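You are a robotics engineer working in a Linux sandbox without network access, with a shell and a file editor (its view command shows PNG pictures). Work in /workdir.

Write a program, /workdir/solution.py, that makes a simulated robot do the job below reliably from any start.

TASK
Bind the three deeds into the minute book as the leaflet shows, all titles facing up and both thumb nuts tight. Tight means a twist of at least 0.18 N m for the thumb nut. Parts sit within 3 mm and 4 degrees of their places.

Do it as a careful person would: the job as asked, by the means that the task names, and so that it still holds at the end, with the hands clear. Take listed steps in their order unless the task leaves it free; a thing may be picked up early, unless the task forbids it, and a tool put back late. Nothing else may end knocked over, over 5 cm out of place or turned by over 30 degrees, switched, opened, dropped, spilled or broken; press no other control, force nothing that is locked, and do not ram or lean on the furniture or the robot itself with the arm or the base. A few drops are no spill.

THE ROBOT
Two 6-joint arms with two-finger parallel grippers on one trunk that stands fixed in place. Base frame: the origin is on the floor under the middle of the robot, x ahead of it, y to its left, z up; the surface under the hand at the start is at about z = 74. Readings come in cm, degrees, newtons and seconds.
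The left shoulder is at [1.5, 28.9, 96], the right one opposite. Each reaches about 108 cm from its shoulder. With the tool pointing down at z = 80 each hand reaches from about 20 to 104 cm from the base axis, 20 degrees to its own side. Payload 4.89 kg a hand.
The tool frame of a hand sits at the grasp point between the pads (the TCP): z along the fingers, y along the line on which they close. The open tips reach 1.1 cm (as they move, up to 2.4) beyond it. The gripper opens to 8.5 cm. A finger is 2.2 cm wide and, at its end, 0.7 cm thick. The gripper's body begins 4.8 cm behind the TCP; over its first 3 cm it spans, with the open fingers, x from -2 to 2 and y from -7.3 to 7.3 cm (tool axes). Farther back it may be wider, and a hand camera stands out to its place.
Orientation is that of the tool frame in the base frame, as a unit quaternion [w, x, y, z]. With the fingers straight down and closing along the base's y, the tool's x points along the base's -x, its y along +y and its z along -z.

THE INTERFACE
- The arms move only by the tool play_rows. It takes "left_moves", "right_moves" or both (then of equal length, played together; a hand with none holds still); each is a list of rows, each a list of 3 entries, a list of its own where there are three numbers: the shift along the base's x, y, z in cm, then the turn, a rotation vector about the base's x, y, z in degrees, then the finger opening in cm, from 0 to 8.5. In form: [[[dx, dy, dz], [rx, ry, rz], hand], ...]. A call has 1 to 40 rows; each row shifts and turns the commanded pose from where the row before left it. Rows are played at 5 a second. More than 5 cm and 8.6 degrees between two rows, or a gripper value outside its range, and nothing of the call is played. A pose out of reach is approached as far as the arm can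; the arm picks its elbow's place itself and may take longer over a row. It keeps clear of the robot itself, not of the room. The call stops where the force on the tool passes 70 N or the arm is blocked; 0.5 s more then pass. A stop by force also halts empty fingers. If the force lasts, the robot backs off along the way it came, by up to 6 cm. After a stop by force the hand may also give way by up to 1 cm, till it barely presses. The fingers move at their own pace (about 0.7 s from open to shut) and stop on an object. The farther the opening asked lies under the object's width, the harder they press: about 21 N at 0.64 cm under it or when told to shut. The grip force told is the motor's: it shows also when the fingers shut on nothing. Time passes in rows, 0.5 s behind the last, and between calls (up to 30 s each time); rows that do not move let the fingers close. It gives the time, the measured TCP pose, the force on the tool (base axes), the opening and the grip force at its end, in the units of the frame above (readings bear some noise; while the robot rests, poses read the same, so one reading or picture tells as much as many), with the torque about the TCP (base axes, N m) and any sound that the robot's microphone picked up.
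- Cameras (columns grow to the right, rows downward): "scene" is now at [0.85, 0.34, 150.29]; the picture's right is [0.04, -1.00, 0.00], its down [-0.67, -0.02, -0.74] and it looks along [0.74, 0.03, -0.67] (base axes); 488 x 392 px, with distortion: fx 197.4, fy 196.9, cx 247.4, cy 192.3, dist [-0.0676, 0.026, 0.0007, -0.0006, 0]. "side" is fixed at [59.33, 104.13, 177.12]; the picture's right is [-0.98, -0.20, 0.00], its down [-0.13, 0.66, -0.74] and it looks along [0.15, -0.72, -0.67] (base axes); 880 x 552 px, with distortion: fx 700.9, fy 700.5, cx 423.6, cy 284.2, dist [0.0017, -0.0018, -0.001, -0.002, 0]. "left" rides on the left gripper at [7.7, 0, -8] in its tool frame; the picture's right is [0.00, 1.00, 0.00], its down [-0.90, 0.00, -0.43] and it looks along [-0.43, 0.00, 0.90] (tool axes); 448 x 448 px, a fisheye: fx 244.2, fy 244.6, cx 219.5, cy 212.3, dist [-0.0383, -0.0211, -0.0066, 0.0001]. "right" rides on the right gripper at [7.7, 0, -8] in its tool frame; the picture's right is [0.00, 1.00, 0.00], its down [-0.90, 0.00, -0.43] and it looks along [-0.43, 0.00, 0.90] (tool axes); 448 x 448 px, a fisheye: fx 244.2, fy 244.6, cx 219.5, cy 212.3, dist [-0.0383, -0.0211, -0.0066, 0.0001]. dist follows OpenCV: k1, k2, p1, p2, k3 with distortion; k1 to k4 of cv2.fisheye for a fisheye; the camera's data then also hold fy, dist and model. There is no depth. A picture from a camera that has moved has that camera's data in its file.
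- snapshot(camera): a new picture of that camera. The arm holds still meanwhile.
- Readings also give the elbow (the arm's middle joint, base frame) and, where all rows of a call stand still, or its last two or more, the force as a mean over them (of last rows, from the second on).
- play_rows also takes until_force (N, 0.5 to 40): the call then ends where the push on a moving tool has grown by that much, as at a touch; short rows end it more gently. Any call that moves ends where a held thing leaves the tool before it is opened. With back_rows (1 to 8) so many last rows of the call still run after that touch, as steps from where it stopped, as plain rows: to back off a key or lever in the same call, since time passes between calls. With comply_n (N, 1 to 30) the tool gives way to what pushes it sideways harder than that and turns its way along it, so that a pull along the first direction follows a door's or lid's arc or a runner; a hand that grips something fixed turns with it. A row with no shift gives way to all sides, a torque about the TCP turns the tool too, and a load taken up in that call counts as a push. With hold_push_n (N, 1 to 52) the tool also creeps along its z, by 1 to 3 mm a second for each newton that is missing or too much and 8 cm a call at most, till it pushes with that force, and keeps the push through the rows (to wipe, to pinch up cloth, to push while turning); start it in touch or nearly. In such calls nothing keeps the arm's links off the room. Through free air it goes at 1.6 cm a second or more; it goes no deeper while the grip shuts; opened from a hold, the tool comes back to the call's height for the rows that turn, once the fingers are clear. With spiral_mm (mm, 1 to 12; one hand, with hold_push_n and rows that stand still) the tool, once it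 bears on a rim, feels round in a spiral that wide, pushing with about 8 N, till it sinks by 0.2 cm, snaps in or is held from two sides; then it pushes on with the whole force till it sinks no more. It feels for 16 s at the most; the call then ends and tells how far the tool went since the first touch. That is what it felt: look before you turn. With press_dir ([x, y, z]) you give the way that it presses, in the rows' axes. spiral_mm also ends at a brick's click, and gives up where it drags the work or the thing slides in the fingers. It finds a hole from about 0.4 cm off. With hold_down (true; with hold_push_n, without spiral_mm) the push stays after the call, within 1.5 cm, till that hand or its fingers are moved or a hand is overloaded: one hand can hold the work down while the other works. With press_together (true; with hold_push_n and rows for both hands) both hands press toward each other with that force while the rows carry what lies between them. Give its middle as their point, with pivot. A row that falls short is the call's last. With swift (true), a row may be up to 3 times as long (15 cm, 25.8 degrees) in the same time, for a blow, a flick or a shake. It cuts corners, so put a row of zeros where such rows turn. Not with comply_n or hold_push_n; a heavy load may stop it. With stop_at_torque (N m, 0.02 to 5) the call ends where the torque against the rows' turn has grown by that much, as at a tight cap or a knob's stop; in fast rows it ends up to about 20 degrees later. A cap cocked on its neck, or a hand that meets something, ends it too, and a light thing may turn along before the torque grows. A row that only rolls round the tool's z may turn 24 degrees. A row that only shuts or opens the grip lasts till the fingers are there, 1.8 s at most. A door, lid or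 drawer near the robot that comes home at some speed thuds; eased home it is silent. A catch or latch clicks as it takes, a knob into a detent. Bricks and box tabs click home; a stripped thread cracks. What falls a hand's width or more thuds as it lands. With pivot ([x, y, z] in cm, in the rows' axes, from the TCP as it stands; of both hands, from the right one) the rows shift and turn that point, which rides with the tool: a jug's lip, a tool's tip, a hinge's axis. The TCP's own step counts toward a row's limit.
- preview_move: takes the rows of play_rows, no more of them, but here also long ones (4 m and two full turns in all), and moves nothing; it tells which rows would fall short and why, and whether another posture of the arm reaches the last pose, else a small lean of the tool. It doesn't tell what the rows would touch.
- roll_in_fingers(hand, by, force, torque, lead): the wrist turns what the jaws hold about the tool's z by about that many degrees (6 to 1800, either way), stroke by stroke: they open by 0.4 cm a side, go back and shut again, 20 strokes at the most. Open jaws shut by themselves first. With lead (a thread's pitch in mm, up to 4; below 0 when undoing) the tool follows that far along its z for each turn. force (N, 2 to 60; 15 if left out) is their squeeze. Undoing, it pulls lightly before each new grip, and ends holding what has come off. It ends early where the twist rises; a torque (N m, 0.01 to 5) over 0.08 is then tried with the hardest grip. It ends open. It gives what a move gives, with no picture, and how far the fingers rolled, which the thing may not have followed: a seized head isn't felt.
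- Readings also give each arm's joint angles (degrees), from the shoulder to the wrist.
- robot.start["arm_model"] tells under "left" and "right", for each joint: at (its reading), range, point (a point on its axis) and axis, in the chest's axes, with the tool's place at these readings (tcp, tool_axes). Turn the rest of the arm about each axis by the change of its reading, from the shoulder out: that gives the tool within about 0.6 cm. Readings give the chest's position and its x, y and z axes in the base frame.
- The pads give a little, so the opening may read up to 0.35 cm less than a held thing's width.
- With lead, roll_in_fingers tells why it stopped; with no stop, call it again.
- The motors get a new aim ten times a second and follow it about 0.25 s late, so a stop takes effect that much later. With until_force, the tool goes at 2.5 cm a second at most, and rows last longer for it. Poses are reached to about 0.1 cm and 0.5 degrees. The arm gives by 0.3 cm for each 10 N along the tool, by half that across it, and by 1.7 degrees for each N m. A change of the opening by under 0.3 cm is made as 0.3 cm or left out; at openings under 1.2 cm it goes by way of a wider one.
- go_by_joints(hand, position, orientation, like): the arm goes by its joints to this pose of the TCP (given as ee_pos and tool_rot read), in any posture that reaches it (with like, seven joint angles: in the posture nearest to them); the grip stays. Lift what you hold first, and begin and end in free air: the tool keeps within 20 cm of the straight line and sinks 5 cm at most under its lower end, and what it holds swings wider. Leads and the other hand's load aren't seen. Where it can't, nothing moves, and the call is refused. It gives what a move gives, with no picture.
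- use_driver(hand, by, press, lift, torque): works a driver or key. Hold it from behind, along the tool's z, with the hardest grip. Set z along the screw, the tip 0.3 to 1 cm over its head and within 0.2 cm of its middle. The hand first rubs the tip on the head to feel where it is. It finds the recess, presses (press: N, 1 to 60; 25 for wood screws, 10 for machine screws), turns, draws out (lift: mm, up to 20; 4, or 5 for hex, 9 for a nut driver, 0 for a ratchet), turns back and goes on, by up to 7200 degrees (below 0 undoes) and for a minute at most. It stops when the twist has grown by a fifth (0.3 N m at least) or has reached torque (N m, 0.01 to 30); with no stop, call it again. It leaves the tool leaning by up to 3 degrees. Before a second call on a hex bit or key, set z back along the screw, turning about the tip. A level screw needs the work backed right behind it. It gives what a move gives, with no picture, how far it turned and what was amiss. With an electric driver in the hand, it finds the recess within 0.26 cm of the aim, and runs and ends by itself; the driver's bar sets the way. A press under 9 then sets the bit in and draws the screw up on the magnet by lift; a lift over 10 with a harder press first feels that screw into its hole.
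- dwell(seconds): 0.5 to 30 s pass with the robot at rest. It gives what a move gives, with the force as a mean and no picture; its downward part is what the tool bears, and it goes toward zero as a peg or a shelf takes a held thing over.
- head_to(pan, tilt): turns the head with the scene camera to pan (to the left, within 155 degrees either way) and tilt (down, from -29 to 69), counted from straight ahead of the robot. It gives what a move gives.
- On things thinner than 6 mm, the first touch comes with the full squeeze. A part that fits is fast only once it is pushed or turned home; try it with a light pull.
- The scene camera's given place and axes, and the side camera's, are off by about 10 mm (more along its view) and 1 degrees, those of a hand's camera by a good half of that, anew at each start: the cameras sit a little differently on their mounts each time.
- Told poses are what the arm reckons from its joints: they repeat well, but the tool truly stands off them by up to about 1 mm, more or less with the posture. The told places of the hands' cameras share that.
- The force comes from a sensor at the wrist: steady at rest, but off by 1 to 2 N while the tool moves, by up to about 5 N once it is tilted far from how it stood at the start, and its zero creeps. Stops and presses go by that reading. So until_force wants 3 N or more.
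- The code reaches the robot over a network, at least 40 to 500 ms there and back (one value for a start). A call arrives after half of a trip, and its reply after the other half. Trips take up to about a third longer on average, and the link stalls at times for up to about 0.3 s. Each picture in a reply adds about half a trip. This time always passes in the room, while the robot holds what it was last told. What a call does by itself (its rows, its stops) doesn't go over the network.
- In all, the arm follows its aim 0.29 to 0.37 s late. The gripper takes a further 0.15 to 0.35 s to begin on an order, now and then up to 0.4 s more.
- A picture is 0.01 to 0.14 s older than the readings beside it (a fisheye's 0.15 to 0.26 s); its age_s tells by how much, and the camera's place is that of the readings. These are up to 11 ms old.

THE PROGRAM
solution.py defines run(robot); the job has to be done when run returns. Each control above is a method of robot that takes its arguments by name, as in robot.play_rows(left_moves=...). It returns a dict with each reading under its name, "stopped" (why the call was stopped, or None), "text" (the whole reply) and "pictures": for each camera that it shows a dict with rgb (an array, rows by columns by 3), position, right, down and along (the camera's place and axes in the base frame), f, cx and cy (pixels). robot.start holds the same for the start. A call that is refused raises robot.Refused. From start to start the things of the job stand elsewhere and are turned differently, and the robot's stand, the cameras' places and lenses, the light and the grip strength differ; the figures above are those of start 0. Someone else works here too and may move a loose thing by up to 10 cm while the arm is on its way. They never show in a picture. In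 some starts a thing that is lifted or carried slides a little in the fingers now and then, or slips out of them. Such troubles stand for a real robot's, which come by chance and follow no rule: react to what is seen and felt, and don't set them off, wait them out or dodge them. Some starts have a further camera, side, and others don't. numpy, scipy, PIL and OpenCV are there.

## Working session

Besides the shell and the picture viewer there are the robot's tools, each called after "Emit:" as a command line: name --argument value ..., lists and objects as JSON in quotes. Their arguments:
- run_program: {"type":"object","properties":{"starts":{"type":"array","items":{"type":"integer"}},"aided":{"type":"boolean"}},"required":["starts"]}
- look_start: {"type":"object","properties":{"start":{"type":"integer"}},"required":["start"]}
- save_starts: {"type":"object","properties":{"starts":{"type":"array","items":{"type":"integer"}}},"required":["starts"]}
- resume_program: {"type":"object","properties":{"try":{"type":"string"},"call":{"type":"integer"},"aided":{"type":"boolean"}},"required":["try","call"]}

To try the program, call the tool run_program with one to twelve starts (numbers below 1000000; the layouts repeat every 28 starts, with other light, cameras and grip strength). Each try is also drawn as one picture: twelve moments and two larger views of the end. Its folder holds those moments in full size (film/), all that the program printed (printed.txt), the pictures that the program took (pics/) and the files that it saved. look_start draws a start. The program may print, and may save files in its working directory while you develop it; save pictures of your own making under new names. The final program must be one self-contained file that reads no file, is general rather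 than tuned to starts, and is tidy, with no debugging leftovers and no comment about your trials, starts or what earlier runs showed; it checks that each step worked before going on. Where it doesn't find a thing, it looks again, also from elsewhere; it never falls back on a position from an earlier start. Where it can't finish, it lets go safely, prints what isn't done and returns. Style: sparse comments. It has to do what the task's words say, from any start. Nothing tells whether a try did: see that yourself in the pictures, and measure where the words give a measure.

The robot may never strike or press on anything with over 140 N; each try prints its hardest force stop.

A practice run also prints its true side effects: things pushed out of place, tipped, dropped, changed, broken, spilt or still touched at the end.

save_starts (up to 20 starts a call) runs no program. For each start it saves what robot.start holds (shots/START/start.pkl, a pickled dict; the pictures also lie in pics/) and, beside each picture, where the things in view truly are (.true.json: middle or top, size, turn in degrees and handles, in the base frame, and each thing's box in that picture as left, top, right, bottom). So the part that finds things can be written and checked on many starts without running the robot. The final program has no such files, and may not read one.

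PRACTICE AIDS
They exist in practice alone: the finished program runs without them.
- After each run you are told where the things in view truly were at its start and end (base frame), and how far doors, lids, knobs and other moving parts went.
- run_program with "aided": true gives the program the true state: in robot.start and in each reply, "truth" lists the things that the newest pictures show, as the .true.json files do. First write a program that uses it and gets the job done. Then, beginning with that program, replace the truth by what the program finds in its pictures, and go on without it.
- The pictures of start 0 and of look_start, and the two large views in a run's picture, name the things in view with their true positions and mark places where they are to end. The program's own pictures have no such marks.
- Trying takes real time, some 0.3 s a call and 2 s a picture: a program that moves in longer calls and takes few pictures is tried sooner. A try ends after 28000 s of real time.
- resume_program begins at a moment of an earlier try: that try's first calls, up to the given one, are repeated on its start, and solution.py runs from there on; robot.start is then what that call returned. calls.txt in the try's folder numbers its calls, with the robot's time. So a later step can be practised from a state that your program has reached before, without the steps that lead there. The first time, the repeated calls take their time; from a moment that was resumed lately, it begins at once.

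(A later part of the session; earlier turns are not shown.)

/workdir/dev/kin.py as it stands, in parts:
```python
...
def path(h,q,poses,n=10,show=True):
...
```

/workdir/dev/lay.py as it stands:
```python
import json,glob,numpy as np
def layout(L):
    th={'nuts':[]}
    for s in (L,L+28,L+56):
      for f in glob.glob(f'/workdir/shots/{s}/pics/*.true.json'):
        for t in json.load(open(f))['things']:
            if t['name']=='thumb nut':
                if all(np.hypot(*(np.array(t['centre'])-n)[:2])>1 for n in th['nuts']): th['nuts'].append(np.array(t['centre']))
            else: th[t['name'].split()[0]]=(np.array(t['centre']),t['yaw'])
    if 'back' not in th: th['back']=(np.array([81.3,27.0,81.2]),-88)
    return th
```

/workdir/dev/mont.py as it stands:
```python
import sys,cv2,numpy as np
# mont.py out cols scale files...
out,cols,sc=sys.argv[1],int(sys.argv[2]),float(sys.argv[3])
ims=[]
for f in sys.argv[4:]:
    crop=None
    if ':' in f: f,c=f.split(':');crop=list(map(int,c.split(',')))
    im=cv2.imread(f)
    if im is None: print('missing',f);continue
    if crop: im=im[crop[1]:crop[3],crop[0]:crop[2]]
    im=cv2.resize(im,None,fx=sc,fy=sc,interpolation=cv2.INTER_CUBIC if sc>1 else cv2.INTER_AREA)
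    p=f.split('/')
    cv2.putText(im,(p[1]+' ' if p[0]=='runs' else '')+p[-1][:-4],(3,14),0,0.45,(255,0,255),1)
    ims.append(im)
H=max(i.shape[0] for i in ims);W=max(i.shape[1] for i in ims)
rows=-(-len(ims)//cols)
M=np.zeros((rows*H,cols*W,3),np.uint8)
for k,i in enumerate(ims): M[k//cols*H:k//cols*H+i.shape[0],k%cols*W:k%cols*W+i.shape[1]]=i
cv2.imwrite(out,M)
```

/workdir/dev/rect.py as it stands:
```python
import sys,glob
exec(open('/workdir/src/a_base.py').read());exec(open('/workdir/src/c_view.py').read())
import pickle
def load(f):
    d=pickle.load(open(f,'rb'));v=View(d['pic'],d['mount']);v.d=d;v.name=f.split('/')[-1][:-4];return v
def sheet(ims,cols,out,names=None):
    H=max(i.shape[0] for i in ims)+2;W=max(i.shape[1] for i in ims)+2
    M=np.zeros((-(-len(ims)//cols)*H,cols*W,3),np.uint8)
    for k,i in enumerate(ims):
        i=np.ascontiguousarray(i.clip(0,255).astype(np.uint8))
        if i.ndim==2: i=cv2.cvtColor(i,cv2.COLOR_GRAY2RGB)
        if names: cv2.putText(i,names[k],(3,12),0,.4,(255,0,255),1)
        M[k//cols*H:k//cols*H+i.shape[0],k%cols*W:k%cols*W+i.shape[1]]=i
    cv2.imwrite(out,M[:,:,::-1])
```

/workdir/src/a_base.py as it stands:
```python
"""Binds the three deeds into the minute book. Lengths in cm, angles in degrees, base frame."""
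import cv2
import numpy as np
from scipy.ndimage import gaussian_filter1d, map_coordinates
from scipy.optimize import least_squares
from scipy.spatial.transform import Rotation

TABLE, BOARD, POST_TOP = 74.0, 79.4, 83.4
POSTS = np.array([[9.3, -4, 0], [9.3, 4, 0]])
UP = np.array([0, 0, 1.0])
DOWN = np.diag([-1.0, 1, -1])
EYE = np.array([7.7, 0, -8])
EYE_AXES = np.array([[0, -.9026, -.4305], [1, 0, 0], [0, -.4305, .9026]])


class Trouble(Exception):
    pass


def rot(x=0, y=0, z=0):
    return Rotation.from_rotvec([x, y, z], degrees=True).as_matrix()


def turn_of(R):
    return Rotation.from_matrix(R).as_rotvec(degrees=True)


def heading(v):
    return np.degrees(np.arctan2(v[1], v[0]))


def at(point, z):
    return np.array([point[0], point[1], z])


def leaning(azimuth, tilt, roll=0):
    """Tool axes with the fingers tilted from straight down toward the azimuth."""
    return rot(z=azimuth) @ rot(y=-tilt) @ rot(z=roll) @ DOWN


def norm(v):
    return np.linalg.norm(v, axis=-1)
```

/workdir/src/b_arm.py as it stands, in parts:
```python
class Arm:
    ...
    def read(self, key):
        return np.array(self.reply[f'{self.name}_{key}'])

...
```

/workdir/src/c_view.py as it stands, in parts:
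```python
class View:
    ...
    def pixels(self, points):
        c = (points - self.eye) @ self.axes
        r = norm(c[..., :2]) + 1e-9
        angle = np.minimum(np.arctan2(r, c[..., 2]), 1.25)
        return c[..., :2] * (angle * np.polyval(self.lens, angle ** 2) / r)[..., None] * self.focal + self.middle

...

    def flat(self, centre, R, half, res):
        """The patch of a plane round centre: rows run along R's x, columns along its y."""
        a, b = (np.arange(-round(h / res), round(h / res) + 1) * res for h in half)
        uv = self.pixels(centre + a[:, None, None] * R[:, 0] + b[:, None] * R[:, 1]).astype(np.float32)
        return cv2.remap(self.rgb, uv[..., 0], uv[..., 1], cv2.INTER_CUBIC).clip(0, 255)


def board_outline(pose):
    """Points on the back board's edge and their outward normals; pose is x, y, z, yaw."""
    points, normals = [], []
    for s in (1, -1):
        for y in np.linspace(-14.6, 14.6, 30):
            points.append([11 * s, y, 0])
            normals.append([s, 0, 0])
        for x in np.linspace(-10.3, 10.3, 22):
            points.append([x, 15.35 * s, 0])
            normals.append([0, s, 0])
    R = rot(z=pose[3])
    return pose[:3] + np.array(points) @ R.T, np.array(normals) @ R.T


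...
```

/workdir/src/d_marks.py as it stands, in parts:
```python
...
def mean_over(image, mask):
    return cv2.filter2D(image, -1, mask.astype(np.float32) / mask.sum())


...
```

Emit:
run_program --starts '[0,7,10,27,3,5,8,16,17,19,24,25]' --aided true

```text
start 0: the program ran to its end; ended at 51 s after 33 calls; force stops 0; side effects: none; picture: runs/022_start0/film.png
truly, at the start (base frame, cm): yellow punched deed middle [83.1, -32.5, 85.5], turned 1.0 degrees; green punched deed middle [82.8, 27.3, 85.5], turned 175.0 degrees; blue punched deed middle [83.0, -23.5, 85.5], turned 1.0 degrees; red book cover middle [83.6, 36.3, 86.0], turned 175.0 degrees; clamp bar middle [67.6, 12.8, 74.5], turned -95.0 degrees; thumb nut middle [86.3, 48.9, 74.8], turned -99.0 degrees; thumb nut middle [88.4, -16.8, 74.8], turned 90.0 degrees; back board middle [86.4, 4.0, 81.2], turned -95.0 degrees
truly, at the end (base frame, cm): yellow punched deed middle [83.1, -32.5, 85.5], turned 1.0 degrees; green punched deed middle [82.8, 27.3, 85.5], turned 175.0 degrees; blue punched deed middle [83.0, -23.5, 85.5], turned 1.0 degrees; red book cover middle [83.6, 36.3, 86.0], turned 175.0 degrees; clamp bar middle [67.6, 12.8, 74.5], turned -95.0 degrees; thumb nut middle [86.3, 48.9, 74.8], turned -99.0 degrees; thumb nut middle [88.4, -16.8, 74.8], turned 90.0 degrees

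start 7: the program crashed; ended at 10 s after 5 calls; force stops 0; side effects: none; picture: runs/022_start7/film.png
truly, at the start (base frame, cm): yellow punched deed middle [80.6, -17.8, 85.5], turned 16.0 degrees; green punched deed middle [85.0, 45.9, 85.5], turned 177.0 degrees; blue punched deed middle [78.1, -9.2, 85.5], turned 16.0 degrees; red book cover middle [85.4, 54.9, 86.0], turned 177.0 degrees; clamp bar middle [69.2, 24.6, 74.5], turned -116.0 degrees; thumb nut middle [95.4, 63.7, 74.8], turned -44.0 degrees; thumb nut middle [68.4, 8.2, 74.8], turned -100.0 degrees; deed holder middle [79.3, -13.5, 77.0], turned -74.0 degrees
truly, at the end (base frame, cm): yellow punched deed middle [80.6, -17.8, 85.5], turned 16.0 degrees; green punched deed middle [85.0, 45.9, 85.5], turned 177.0 degrees; blue punched deed middle [78.1, -9.2, 85.5], turned 16.0 degrees; red book cover middle [85.4, 54.9, 86.0], turned 177.0 degrees; clamp bar middle [69.2, 24.6, 74.5], turned -116.0 degrees; thumb nut middle [95.4, 63.7, 74.8], turned -44.0 degrees; thumb nut middle [68.4, 8.2, 74.8], turned -100.0 degrees
Traceback (most recent call last):
  File "solution.py", line 386, in run
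    t=TRUTH['back board'];book=at(t['centre'],BOARD)
      ~~~~~^^^^^^^^^^^^^^
KeyError: 'back board'

start 10: the program ran to its end; ended at 55 s after 33 calls; force stops 0; side effects: none; picture: runs/022_start10/film.png
truly, at the start (base frame, cm): yellow punched deed middle [86.9, -14.0, 85.5], turned -9.0 degrees; green punched deed middle [80.5, 52.6, 85.5], turned 159.0 degrees; blue punched deed middle [88.3, -5.1, 85.5], turned -9.0 degrees; red book cover middle [83.7, 61.0, 86.0], turned 159.0 degrees; clamp bar middle [66.3, 12.0, 74.5], turned -97.0 degrees; thumb nut middle [66.1, 34.6, 74.8], turned -37.0 degrees; thumb nut middle [87.2, 4.0, 74.8], turned -78.0 degrees; back board middle [83.4, 23.6, 81.2], turned -89.0 degrees
truly, at the end (base frame, cm): yellow punched deed middle [86.9, -14.0, 85.5], turned -9.0 degrees; green punched deed middle [80.5, 52.6, 85.5], turned 159.0 degrees; blue punched deed middle [88.3, -5.1, 85.5], turned -9.0 degrees; red book cover middle [83.7, 61.0, 86.0], turned 159.0 degrees; clamp bar middle [66.3, 12.0, 74.5], turned -97.0 degrees; thumb nut middle [66.1, 34.6, 74.8], turned -37.0 degrees; thumb nut middle [87.2, 4.0, 74.8], turned -78.0 degrees

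start 27: the program ran to its end; ended at 53 s after 33 calls; force stops 0; side effects: none; picture: runs/022_start27/film.png
truly, at the start (base frame, cm): yellow punched deed middle [93.6, -24.4, 85.5], turned 13.0 degrees; green punched deed middle [83.3, 37.3, 85.5], turned -168.0 degrees; blue punched deed middle [91.5, -15.6, 85.5], turned 13.0 degrees; red book cover middle [81.3, 46.0, 86.0], turned -168.0 degrees; clamp bar middle [71.6, 12.5, 74.5], turned -89.0 degrees; thumb nut middle [67.3, 12.1, 74.8], turned -91.0 degrees; thumb nut middle [67.3, 3.2, 74.8], turned -59.0 degrees; back board middle [86.7, 14.2, 81.2], turned -89.0 degrees; deed holder middle [82.3, 41.6, 77.0], turned -78.0 degrees
truly, at the end (base frame, cm): yellow punched deed middle [93.6, -24.4, 85.5], turned 13.0 degrees; green punched deed middle [83.3, 37.3, 85.5], turned -168.0 degrees; blue punched deed middle [91.5, -15.6, 85.5], turned 13.0 degrees; red book cover middle [81.3, 46.0, 86.0], turned -168.0 degrees; clamp bar middle [71.6, 12.5, 74.5], turned -89.0 degrees; thumb nut middle [67.3, 12.1, 74.8], turned -91.0 degrees; thumb nut middle [67.3, 3.2, 74.8], turned -59.0 degrees

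start 3: the program ran to its end; ended at 48 s after 33 calls; force stops 0; side effects: none; picture: runs/022_start3/film.png
truly, at the start (base frame, cm): yellow punched deed middle [84.0, -22.1, 85.5], turned -21.0 degrees; green punched deed middle [87.3, 43.8, 85.5], turned 177.0 degrees; blue punched deed middle [87.1, -13.6, 85.5], turned -21.0 degrees; red book cover middle [87.7, 52.8, 86.0], turned 177.0 degrees; clamp bar middle [65.2, 17.5, 74.5], turned -83.0 degrees; thumb nut middle [68.8, 38.7, 74.8], turned -128.0 degrees; thumb nut middle [63.7, -0.2, 74.8], turned 150.0 degrees; deed holder middle [85.6, -17.9, 77.0], turned -111.0 degrees; back board middle [83.1, 16.4, 81.2], turned -92.0 degrees
truly, at the end (base frame, cm): yellow punched deed middle [84.0, -22.1, 85.5], turned -21.0 degrees; green punched deed middle [87.3, 43.8, 85.5], turned 177.0 degrees; blue punched deed middle [87.1, -13.6, 85.5], turned -21.0 degrees; red book cover middle [87.7, 52.8, 86.0], turned 177.0 degrees; clamp bar middle [65.2, 17.5, 74.5], turned -83.0 degrees; thumb nut middle [68.8, 38.7, 74.8], turned -128.0 degrees; thumb nut middle [63.7, -0.2, 74.8], turned 150.0 degrees

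start 5: the program ran to its end; ended at 45 s after 33 calls; force stops 0; side effects: none; picture: runs/022_start5/film.png
truly, at the start (base frame, cm): yellow punched deed middle [89.1, -13.3, 85.5], turned 3.0 degrees; green punched deed middle [86.1, 51.2, 85.5], turned 173.0 degrees; blue punched deed middle [88.6, -4.3, 85.5], turned 3.0 degrees; red book cover middle [87.3, 60.2, 86.0], turned 173.0 degrees; clamp bar middle [72.2, 26.6, 74.5], turned -60.0 degrees; thumb nut middle [67.3, 50.2, 74.8], turned -144.0 degrees; thumb nut middle [89.6, 4.0, 74.8], turned 20.0 degrees; back board middle [88.9, 24.2, 81.2], turned -86.0 degrees; deed holder middle [86.7, 55.7, 77.0], turned -97.0 degrees
truly, at the end (base frame, cm): yellow punched deed middle [89.1, -13.3, 85.5], turned 3.0 degrees; green punched deed middle [86.1, 51.2, 85.5], turned 173.0 degrees; blue punched deed middle [88.6, -4.3, 85.5], turned 3.0 degrees; red book cover middle [87.3, 60.2, 86.0], turned 173.0 degrees; clamp bar middle [72.2, 26.6, 74.5], turned -60.0 degrees; thumb nut middle [67.3, 50.2, 74.8], turned -144.0 degrees; thumb nut middle [89.6, 4.0, 74.8], turned 20.0 degrees

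start 8: the program ran to its end; ended at 51 s after 33 calls; force stops 0; side effects: none; picture: runs/022_start8/film.png
truly, at the start (base frame, cm): yellow punched deed middle [86.4, -8.4, 85.5], turned 4.0 degrees; green punched deed middle [80.1, 55.3, 85.5], turned -161.0 degrees; blue punched deed middle [85.8, 0.6, 85.5], turned 4.0 degrees; red book cover middle [77.2, 63.9, 86.0], turned -161.0 degrees; clamp bar middle [61.4, 23.4, 74.5], turned -76.0 degrees; thumb nut middle [61.0, 50.8, 74.8], turned 14.0 degrees; thumb nut middle [67.9, -0.7, 74.8], turned -16.0 degrees; back board middle [79.0, 29.4, 81.2], turned -87.0 degrees; deed holder middle [78.6, 59.6, 77.0], turned -71.0 degrees
truly, at the end (base frame, cm): yellow punched deed middle [86.4, -8.4, 85.5], turned 4.0 degrees; green punched deed middle [80.1, 55.3, 85.5], turned -161.0 degrees; blue punched deed middle [85.8, 0.6, 85.5], turned 4.0 degrees; red book cover middle [77.2, 63.9, 86.0], turned -161.0 degrees; clamp bar middle [61.4, 23.4, 74.5], turned -76.0 degrees; thumb nut middle [61.0, 50.8, 74.8], turned 14.0 degrees; thumb nut middle [67.9, -0.7, 74.8], turned -16.0 degrees; deed holder middle [78.6, 59.6, 77.0], turned -71.0 degrees

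start 16: the program ran to its end; ended at 45 s after 33 calls; force stops 0; side effects: none; picture: runs/022_start16/film.png
truly, at the start (base frame, cm): yellow punched deed middle [88.0, -20.3, 85.5], turned 20.0 degrees; green punched deed middle [93.6, 44.3, 85.5], turned 167.0 degrees; blue punched deed middle [84.9, -11.8, 85.5], turned 20.0 degrees; red book cover middle [95.5, 53.1, 86.0], turned 167.0 degrees; clamp bar middle [72.7, 13.8, 74.5], turned -101.0 degrees; thumb nut middle [75.5, 34.6, 74.8], turned 161.0 degrees; thumb nut middle [70.0, 2.4, 74.8], turned -180.0 degrees; back board middle [89.5, 17.2, 81.2], turned -94.0 degrees
truly, at the end (base frame, cm): yellow punched deed middle [88.0, -20.3, 85.5], turned 20.0 degrees; green punched deed middle [93.6, 44.3, 85.5], turned 167.0 degrees; blue punched deed middle [84.9, -11.8, 85.5], turned 20.0 degrees; red book cover middle [95.5, 53.1, 86.0], turned 167.0 degrees; clamp bar middle [72.7, 13.8, 74.5], turned -101.0 degrees; thumb nut middle [75.5, 34.6, 74.8], turned 161.0 degrees; thumb nut middle [70.0, 2.4, 74.8], turned -180.0 degrees

start 17: the program ran to its end; ended at 62 s after 33 calls; force stops 0; side effects: none; picture: runs/022_start17/film.png
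truly, at the start (base frame, cm): yellow punched deed middle [88.9, -33.8, 85.5], turned 6.0 degrees; green punched deed middle [84.6, 30.2, 85.5], turned -177.0 degrees; blue punched deed middle [87.9, -24.9, 85.5], turned 6.0 degrees; red book cover middle [84.1, 39.2, 86.0], turned -177.0 degrees; clamp bar middle [72.4, 23.4, 74.5], turned 179.0 degrees; thumb nut middle [66.0, -4.2, 74.8], turned -107.0 degrees; thumb nut middle [66.4, 11.0, 74.8], turned 140.0 degrees; back board middle [82.5, 3.8, 81.2], turned -94.0 degrees; deed holder middle [88.4, -29.3, 77.0], turned -84.0 degrees
truly, at the end (base frame, cm): yellow punched deed middle [88.9, -33.8, 85.5], turned 6.0 degrees; green punched deed middle [84.6, 30.2, 85.5], turned -177.0 degrees; blue punched deed middle [87.9, -24.9, 85.5], turned 6.0 degrees; red book cover middle [84.1, 39.2, 86.0], turned -177.0 degrees; clamp bar middle [72.4, 23.4, 74.5], turned 179.0 degrees; thumb nut middle [66.0, -4.2, 74.8], turned -107.0 degrees; thumb nut middle [66.4, 11.0, 74.8], turned 140.0 degrees

start 19: the program crashed; ended at 11 s after 5 calls; force stops 0; side effects: none; picture: runs/022_start19/film.png
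truly, at the start (base frame, cm): yellow punched deed middle [84.5, -11.0, 85.5], turned 15.0 degrees; green punched deed middle [79.9, 55.9, 85.5], turned -165.0 degrees; blue punched deed middle [82.1, -2.3, 85.5], turned 15.0 degrees; red book cover middle [77.6, 64.6, 86.0], turned -165.0 degrees; clamp bar middle [66.4, 33.4, 74.5], turned 90.0 degrees; thumb nut middle [61.4, 37.3, 74.8], turned -175.0 degrees; thumb nut middle [64.5, 13.3, 74.8], turned 42.0 degrees
truly, at the end (base frame, cm): yellow punched deed middle [84.5, -11.0, 85.5], turned 15.0 degrees; green punched deed middle [79.9, 55.9, 85.5], turned -165.0 degrees; blue punched deed middle [82.1, -2.3, 85.5], turned 15.0 degrees; red book cover middle [77.6, 64.6, 86.0], turned -165.0 degrees; clamp bar middle [66.4, 33.4, 74.5], turned 90.0 degrees; thumb nut middle [61.4, 37.3, 74.8], turned -175.0 degrees; thumb nut middle [64.5, 13.3, 74.8], turned 42.0 degrees; deed holder middle [78.8, 60.2, 77.0], turned -75.0 degrees
Traceback (most recent call last):
  File "solution.py", line 386, in run
    t=TRUTH['back board'];book=at(t['centre'],BOARD)
      ~~~~~^^^^^^^^^^^^^^
KeyError: 'back board'

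start 24: the program ran to its end; ended at 64 s after 33 calls; force stops 0; side effects: none; picture: runs/022_start24/film.png
truly, at the start (base frame, cm): yellow punched deed middle [85.7, -21.2, 85.5], turned -3.0 degrees; green punched deed middle [79.7, 40.4, 85.5], turned 167.0 degrees; blue punched deed middle [86.2, -12.2, 85.5], turned -3.0 degrees; red book cover middle [81.7, 49.2, 86.0], turned 167.0 degrees; clamp bar middle [68.4, 2.7, 74.5], turned -77.0 degrees; thumb nut middle [72.5, 31.2, 74.8], turned 101.0 degrees; thumb nut middle [91.4, -34.6, 74.8], turned 110.0 degrees; back board middle [85.3, 11.6, 81.2], turned -90.0 degrees; deed holder middle [85.9, -16.7, 77.0], turned -93.0 degrees
truly, at the end (base frame, cm): yellow punched deed middle [85.7, -21.2, 85.5], turned -3.0 degrees; green punched deed middle [79.7, 40.4, 85.5], turned 167.0 degrees; blue punched deed middle [86.2, -12.2, 85.5], turned -3.0 degrees; red book cover middle [81.7, 49.2, 86.0], turned 167.0 degrees; clamp bar middle [68.4, 2.7, 74.5], turned -77.0 degrees; thumb nut middle [72.5, 31.2, 74.8], turned 101.0 degrees; thumb nut middle [91.4, -34.6, 74.8], turned 110.0 degrees; deed holder middle [80.7, 44.8, 77.0], turned -103.0 degrees

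start 25: the program crashed; ended at 6 s after 5 calls; force stops 0; side effects: none; picture: runs/022_start25/film.png
truly, at the start (base frame, cm): yellow punched deed middle [84.5, -37.2, 85.5], turned 17.0 degrees; green punched deed middle [85.6, 30.5, 85.5], turned 164.0 degrees; blue punched deed middle [81.9, -28.5, 85.5], turned 17.0 degrees; red book cover middle [88.0, 39.1, 86.0], turned 164.0 degrees; clamp bar middle [66.3, 17.6, 74.5], turned 102.0 degrees; thumb nut middle [79.2, 22.6, 74.8], turned -27.0 degrees; thumb nut middle [80.5, -17.4, 74.8], turned -160.0 degrees; deed holder middle [83.2, -32.9, 77.0], turned -73.0 degrees
truly, at the end (base frame, cm): yellow punched deed middle [84.5, -37.2, 85.5], turned 17.0 degrees; green punched deed middle [85.6, 30.5, 85.5], turned 164.0 degrees; blue punched deed middle [81.9, -28.5, 85.5], turned 17.0 degrees; red book cover middle [88.0, 39.1, 86.0], turned 164.0 degrees; clamp bar middle [66.3, 17.6, 74.5], turned 102.0 degrees; thumb nut middle [79.2, 22.6, 74.8], turned -27.0 degrees; thumb nut middle [80.5, -17.4, 74.8], turned -160.0 degrees
Traceback (most recent call last):
  File "solution.py", line 386, in run
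    t=TRUTH['back board'];book=at(t['centre'],BOARD)
      ~~~~~^^^^^^^^^^^^^^
KeyError: 'back board'
```

```bash
cd /workdir; ls -lt --time-style=full-iso runs | head -14; for d in runs/022*; do tail -n 1 $d/calls.txt; done
```

```text
total 132
drwxr-xr-x 4 agent agent 4096 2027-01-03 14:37:05.783676254 +0000 022_start10
drwxr-xr-x 4 agent agent 4096 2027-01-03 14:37:01.315676065 +0000 022_start8
drwxr-xr-x 4 agent agent 4096 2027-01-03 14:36:57.895675921 +0000 022_start0
drwxr-xr-x 4 agent agent 4096 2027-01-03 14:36:56.575675865 +0000 022_start24
drwxr-xr-x 4 agent agent 4096 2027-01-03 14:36:55.787675832 +0000 022_start17
drwxr-xr-x 4 agent agent 4096 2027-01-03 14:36:39.743675155 +0000 022_start3
drwxr-xr-x 4 agent agent 4096 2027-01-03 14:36:31.783674820 +0000 022_start27
drwxr-xr-x 4 agent agent 4096 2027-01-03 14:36:26.787674609 +0000 022_start5
drwxr-xr-x 4 agent agent 4096 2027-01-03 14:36:25.855674570 +0000 022_start16
drwxr-xr-x 4 agent agent 4096 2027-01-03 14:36:12.159673992 +0000 022_start25
drwxr-xr-x 4 agent agent 4096 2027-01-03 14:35:57.207673361 +0000 022_start7
drwxr-xr-x 4 agent agent 4096 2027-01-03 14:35:41.783672711 +0000 022_start19
drwxr-xr-x 4 agent agent 4096 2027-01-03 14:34:39.895670100 +0000 021_start27
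33 50.8 s play_rows
33 55.3 s play_rows
33 44.9 s play_rows
33 61.4 s play_rows
5 10.7 s snapshot
33 64.2 s play_rows
5 5.6 s snapshot
33 53.3 s play_rows
33 48.3 s play_rows
33 45.4 s play_rows
5 9.3 s snapshot
33 51.3 s play_rows
```

```bash
cd /workdir && ls runs/022_start0/*.png | head -30; python dev/mont.py w/m.png 4 0.9 runs/022_start{0,7,10,27,3,5,8,16,17,19,24,25}/v000over.png; python dev/mont.py w/m2.png 4 0.9 runs/022_start10/v0{01,02,03,04,05,06,07,08,09,10,11,12}*.png
```

```text
runs/022_start0/film.png
runs/022_start0/v000over.png
runs/022_start0/v001rack.png
runs/022_start0/v002yellow.png
runs/022_start0/v003blue.png
runs/022_start0/v004table.png
runs/022_start0/v005table.png
runs/022_start0/v006near.png
runs/022_start0/v007rack.png
runs/022_start0/v008green.png
runs/022_start0/v009red.png
runs/022_start0/v010table.png
runs/022_start0/v011table.png
runs/022_start0/v012near.png
runs/022_start0/v013near.png
```

View /workdir/w/m.png

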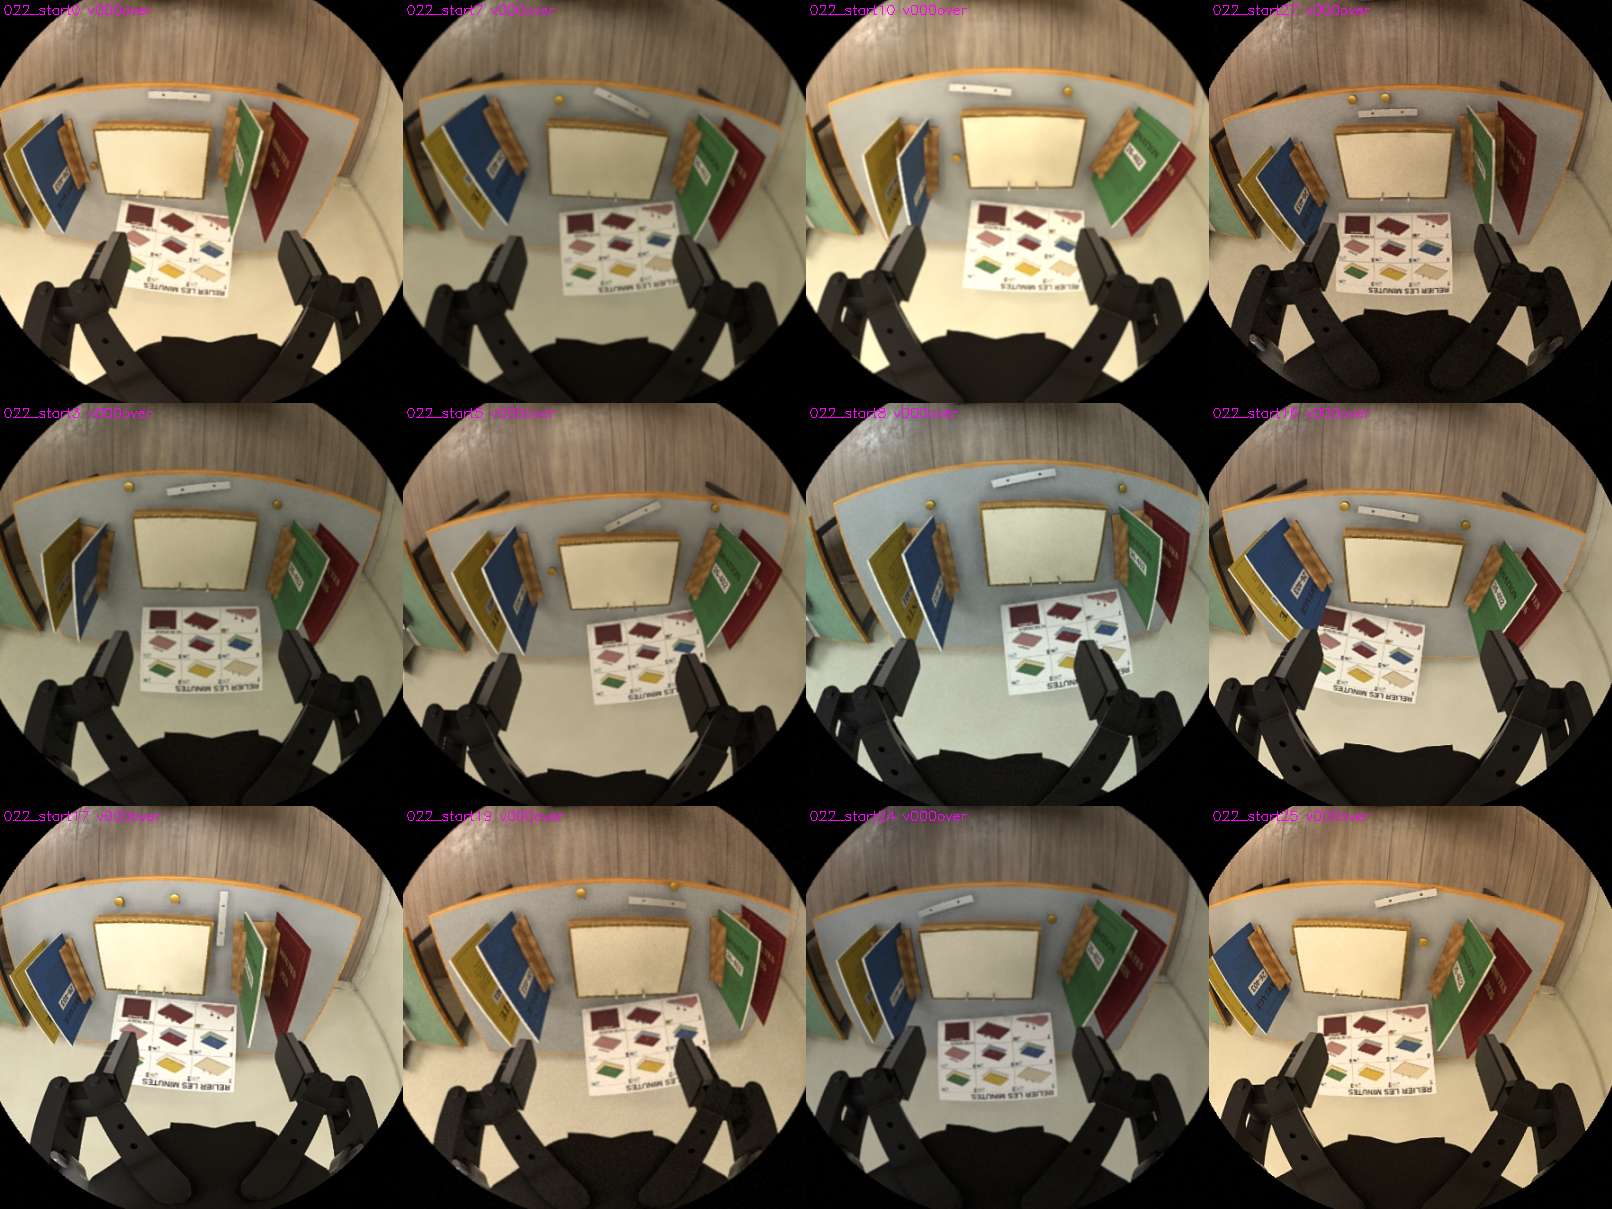

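View /workdir/w/m2.png

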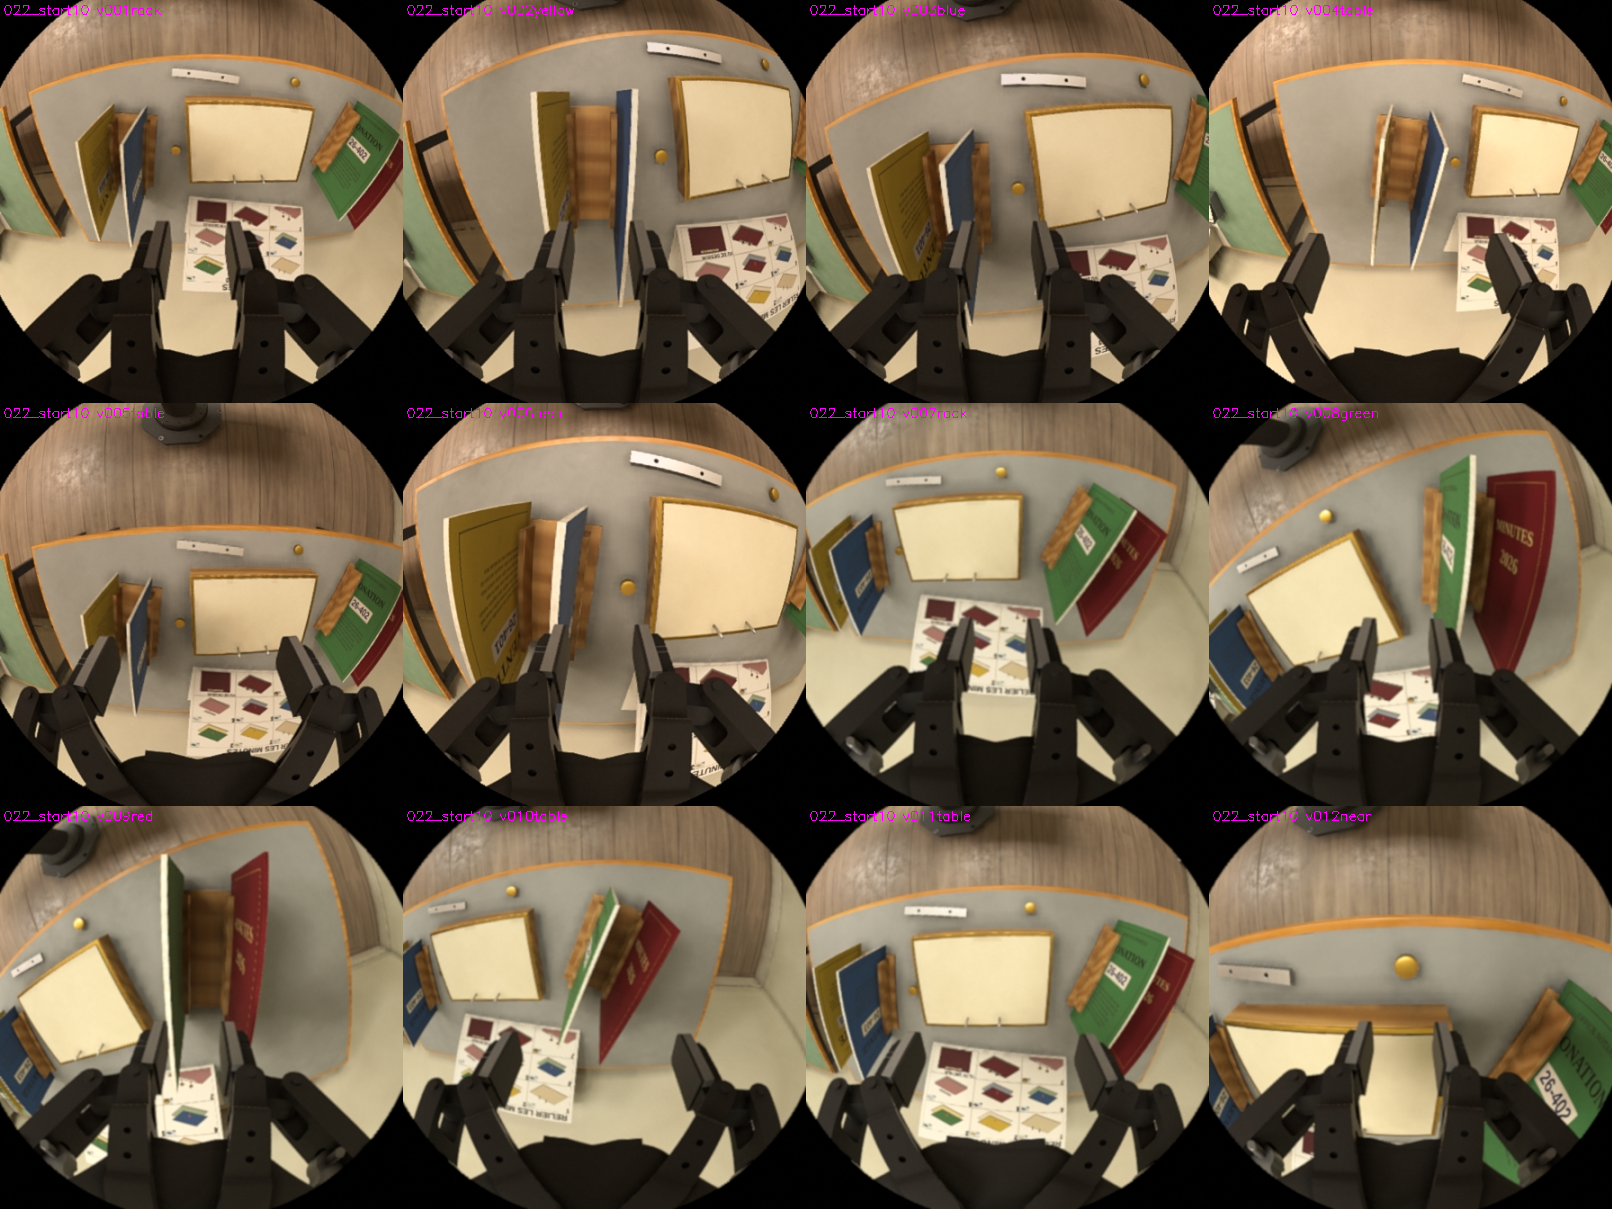

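```bash
cd /workdir && python - <<'E'
import re
s=open('src/c_view.py').read()
old=s[s.index('    def flat('):s.index('def board_outline')]
new='''    def flat(self, centre, R, half, res, image=None):
        """The patch of a plane round centre: rows run along R's x, columns along its y."""
        a, b = (np.arange(-round(h / res), round(h / res) + 1) * res for h in half)
        uv = self.pixels(centre + a[:, None, None] * R[:, 0] + b[:, None] * R[:, 1]).astype(np.float32)
        if image is None:
            return cv2.remap(self.rgb, uv[..., 0], uv[..., 1], cv2.INTER_CUBIC).clip(0, 255)
        return cv2.remap(image, uv[..., 0], uv[..., 1], cv2.INTER_LINEAR)


'''
s=s.replace(old,new)
open('src/c_view.py','w').write(s)
E
cat > src/e_find.py <<'E'
def search(view, image, pattern, size, centre, reach, yaws, res, allowed=None):
    """The level pose near centre at which pattern scores best: (point, yaw, score).

    pattern gets a function that averages the image over a box (x0, x1, y0, y1) in the pose's axes.
    """
    best = centre, 0, -np.inf
    n, pad = round(reach / res), [round(s / res) + 1 for s in size]
    grid = np.stack([*np.mgrid[-n:n + 1, -n:n + 1] * res, np.zeros((2 * n + 1,) * 2)], -1)
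    for yaw in yaws:
        R = rot(z=yaw)
        total = cv2.integral(view.flat(centre, R, [(n + p) * res for p in pad], res, image), sdepth=cv2.CV_64F)

        def box(x0, x1, y0, y1):
            i, k, j, l = (round(v / res) + p for v, p in zip((x0, x1, y0, y1), np.repeat(pad, 2)))
            corner = [total[a:a + 2 * n + 1, b:b + 2 * n + 1] for a in (i, k + 1) for b in (j, l + 1)]
            return (corner[0] - corner[1] - corner[2] + corner[3]) / ((k + 1 - i) * (l + 1 - j))

        points, score = centre + grid @ R.T, pattern(box)
        if allowed:
            score = np.where(allowed(points), score, -np.inf)
        top = np.unravel_index(score.argmax(), score.shape)
        if score[top] > best[2]:
            best = points[top], yaw, score[top]
    return best


def chroma(view):
    """Log ratios of red and of blue to green."""
    level = np.log(cv2.GaussianBlur(view.rgb, (0, 0), .6) + 8)
    return level[..., [0, 2]] - level[..., 1:2]


def find_board(view, centre):
    """The cream back board inside its brass rim: (centre, yaw) or None."""
    def pattern(box):
        return np.min([box(9.4, 10.4, -14, 14) - box(11.1, 11.7, -14, 14), box(-10.4, -9.4, -14, 14) - box(-11.7, -11.1, -14, 14),
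                       box(-10, 10, 13.8, 14.8) - box(-10, 10, 15.5, 16), box(-10, 10, -14.8, -13.8) - box(-10, 10, -16, -15.5)], 0)

    point, yaw, score = search(view, np.log(view.rgb[..., 2] + 8), pattern, (12, 16.5), at(centre, BOARD), 35, range(-30, 31, 2), .3)
    return (point, yaw, score) if score > .25 else None


def find_plate(view, plate, centre, reach, side):
    """A standing plate by the near end of its top edge, its face turned to that side: (centre, yaw, score)."""
    like = np.clip(2 - norm((chroma(view) - plate.colour) / plate.spread), 0, 1).astype(np.float32)

    def pattern(box):
        def band(x0, x1, y0, y1):
            return box(x0, x1, *sorted((side * y0, side * y1)))

        face = np.minimum(band(.5, 7, .2, 1), band(7, 14, .2, 1))
        beyond = np.maximum(band(0, 7, -.8, -.1), band(7, 14, -.8, -.1))
        return face - beyond + .4 * (band(.1, 2, .1, .6) - band(-2, -.1, .1, .6) - 1)

    point, yaw, _ = search(view, like, pattern, (14, 1), at(centre, plate.top), reach, range(-36, 37, 3), .3)
    point, yaw, score = search(view, like, pattern, (14, 1), point, 1.5, yaw + np.arange(-3, 3.1, .5), .08)
    return point + rot(z=yaw) @ [plate.length / 2, -side * plate.rim, 0], yaw, score


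def find_nut(view, centre, reach, allowed=None):
    """A brass disc lying on the surface at centre's height: (point, score)."""
    brass = np.clip((-chroma(view)[..., 1] - .25) / .35, 0, 1)
    point = centre + 1.05 * UP
    for res, span in ((.2, reach), (.03, .5)):
        n = round(2.4 / res)
        x, y = np.mgrid[-n:n + 1, -n:n + 1] * res
        r, patch = np.hypot(x, y), view.flat(point, np.eye(3), (span + 2.4,) * 2, res, brass)
        if res > .1:
            sector = np.arctan2(y, x) // (np.pi / 3) % 6
            around = np.sort([mean_over(patch, (r > 1.7) & (r < 2.4) & (sector == k)) for k in range(6)], 0)
            score = mean_over(patch, r < 1.1) - around[3:].mean(0)
        else:
            score = mean_over(patch, r < 1.3) - mean_over(patch, (r > 1.3) & (r < 1.8))
        score = score[n:-n, n:-n]
        m = len(score) // 2
        points = point + np.stack([*np.mgrid[-m:m + 1, -m:m + 1] * res, 0 * score], -1)
        if res > .1:
            score = np.where(allowed(points), score, -1) if allowed else score
            quality = score.max()
        point = points[np.unravel_index(score.argmax(), score.shape)]
    return at(point, centre[2]), quality


def find_bar(view, centre, reach, allowed=None):
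    """A plain grey strip with two dark holes, on the surface at centre's height: (point, yaw, score)."""
    image = np.dstack([np.log(view.rgb.mean(2) + 25), norm(chroma(view) - [.04, -.1])])

    def pattern(box):
        holes = []
        for x in (-4, 4):
            around = [box(x - 1.6, x - .8, -.4, .4), box(x + .8, x + 1.6, -.4, .4), box(x - .3, x + .3, .6, .7) + .06, box(x - .3, x + .3, -.7, -.6) + .06]
            holes.append((np.min(around, 0) - box(x - .2, x + .2, -.2, .2))[..., 0])
        strip = np.array([box(x, x + 2, -.6, .6) for x in (-7.5, -3, -1, 1, 5.5)])
        return np.min(holes, 0) - .2 * np.ptp(strip[..., 0], axis=0) - np.maximum(strip[..., 1].max(0) - .15, 0)

    point, yaw, _ = search(view, image, pattern, (7.5, 1), centre + UP, reach, range(0, 180, 3), .2, allowed)
    point, yaw, score = search(view, image, pattern, (7.5, 1), point, .5, yaw + np.arange(-3, 3.1, .5), .05)
    return at(point, centre[2]), yaw, score
E
cat > dev/t11.py <<'E'
import sys,time;sys.path.insert(0,'/workdir/dev')
exec(open('/workdir/dev/rect.py').read());exec(open('/workdir/src/d_marks.py').read());exec(open('/workdir/src/e_find.py').read())
from lay import layout
import os
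np.set_printoptions(precision=2,suppress=True,linewidth=200)
res={}
for f in sorted(glob.glob('/workdir/runs/022*/v*.pkl')):
    s=int(f.split('/')[-2].split('start')[1]);th=layout(s%28);v=load(f)
    if 'over' in f:
        t=time.time();b=find_board(v,np.array([84,15,0]));print(s,b[0]-th['back'][0],b[1]-th['back'][1]-90,b[2],time.time()-t)
    for k in('yellow','blue','green','red'):
        if k in f or 'rack' in f and (k in('yellow','blue'))==(v.d['hand']=='right'):
            c,yaw=th[k];u=rot(z=yaw)[:,0]
            pts=np.array([at(c,z)+a*u for z in(91,89) for a in np.linspace(-13,-3,14)*np.sign(u[0])])
            uv=v.pixels(pts).astype(int).clip(0,447);ch=chroma(v)
            res.setdefault(k,[]).append(np.median(ch[uv[:,1],uv[:,0]],0))
for k,a in res.items(): print(k,np.array(a).T)
E
python dev/t11.py
```

```text
0 [-0.42  0.64 -1.8 ] 1.0 0.5955802438970199 0.3869056701660156
10 [-0.9  0.1 -1.8] -1.0 0.4896883161444414 0.40878987312316895
16 [-0.89 -0.72 -1.8 ] 0.0 0.724411221554405 0.40839099884033203
17 [-0.37  1.71 -1.8 ] 0.0 0.6845851940895189 0.43047451972961426
19 [ 2.01 -0.92 -1.8 ] 0 0.6030009346677545 0.40067148208618164
24 [-1.  -0.5 -1.8] 0.0 0.5137527536091051 0.40517687797546387
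25 [-0.31 -0.09 -1.8 ] 0.0 0.8002609880347 0.3984644412994385
27 [ 0.   0.5 -1.8] -1.0 0.5931914991407252 0.3889329433441162
3 [-1.13  0.77 -1.8 ] 0.0 0.5752821942379605 0.4134094715118408
5 [ 0.79 -0.16 -1.8 ] 2.0 0.4424954979879816 0.3880608081817627
7 [ 0.23 -0.58 -1.8 ] 1.0 0.4507256056133073 0.389434814453125
8 [ 0.61 -0.44 -1.8 ] -1.0 0.5849830960390863 0.41413450241088867
yellow [[ 0.23  0.21  0.28  0.27  0.23  0.21  0.2   0.19  0.2   0.18  0.3   0.29  0.2   0.19  0.21  0.19  0.19  0.19]
 [-1.1  -0.96 -1.05 -0.93 -1.06 -0.97 -0.99 -0.89 -0.99 -0.86 -1.07 -0.98 -0.98 -0.86 -1.01 -0.85 -0.96 -0.82]]
blue [[-0.21 -0.15 -0.07 -0.07 -0.27 -0.19 -0.26 -0.2  -0.18 -0.17 -0.17 -0.08 -0.12 -0.15 -0.18 -0.15 -0.2  -0.15]
 [ 0.19  0.16  0.09  0.09  0.3   0.26  0.28  0.26  0.22  0.23  0.2   0.17  0.1   0.14  0.17  0.16  0.25  0.22]]
green [[-0.26 -0.26 -0.36 -0.33 -0.37 -0.34 -0.31 -0.29 -0.43 -0.38 -0.18 -0.24 -0.35 -0.33 -0.34 -0.31 -0.3  -0.41]
 [-0.56 -0.54 -0.56 -0.54 -0.53 -0.49 -0.45 -0.43 -0.47 -0.43 -0.51 -0.53 -0.5  -0.49 -0.52 -0.5  -0.35 -0.42]]
red [[ 1.02  0.82  0.97  0.87  0.99  0.86  0.89  0.71  0.99  0.86  0.95  0.84  0.88  0.74  0.98  0.84  0.73  0.69]
 [-0.17 -0.2  -0.11 -0.12 -0.07 -0.1  -0.09 -0.13  0.01 -0.01 -0.16 -0.18 -0.21 -0.16 -0.09 -0.11 -0.07 -0.05]]
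```

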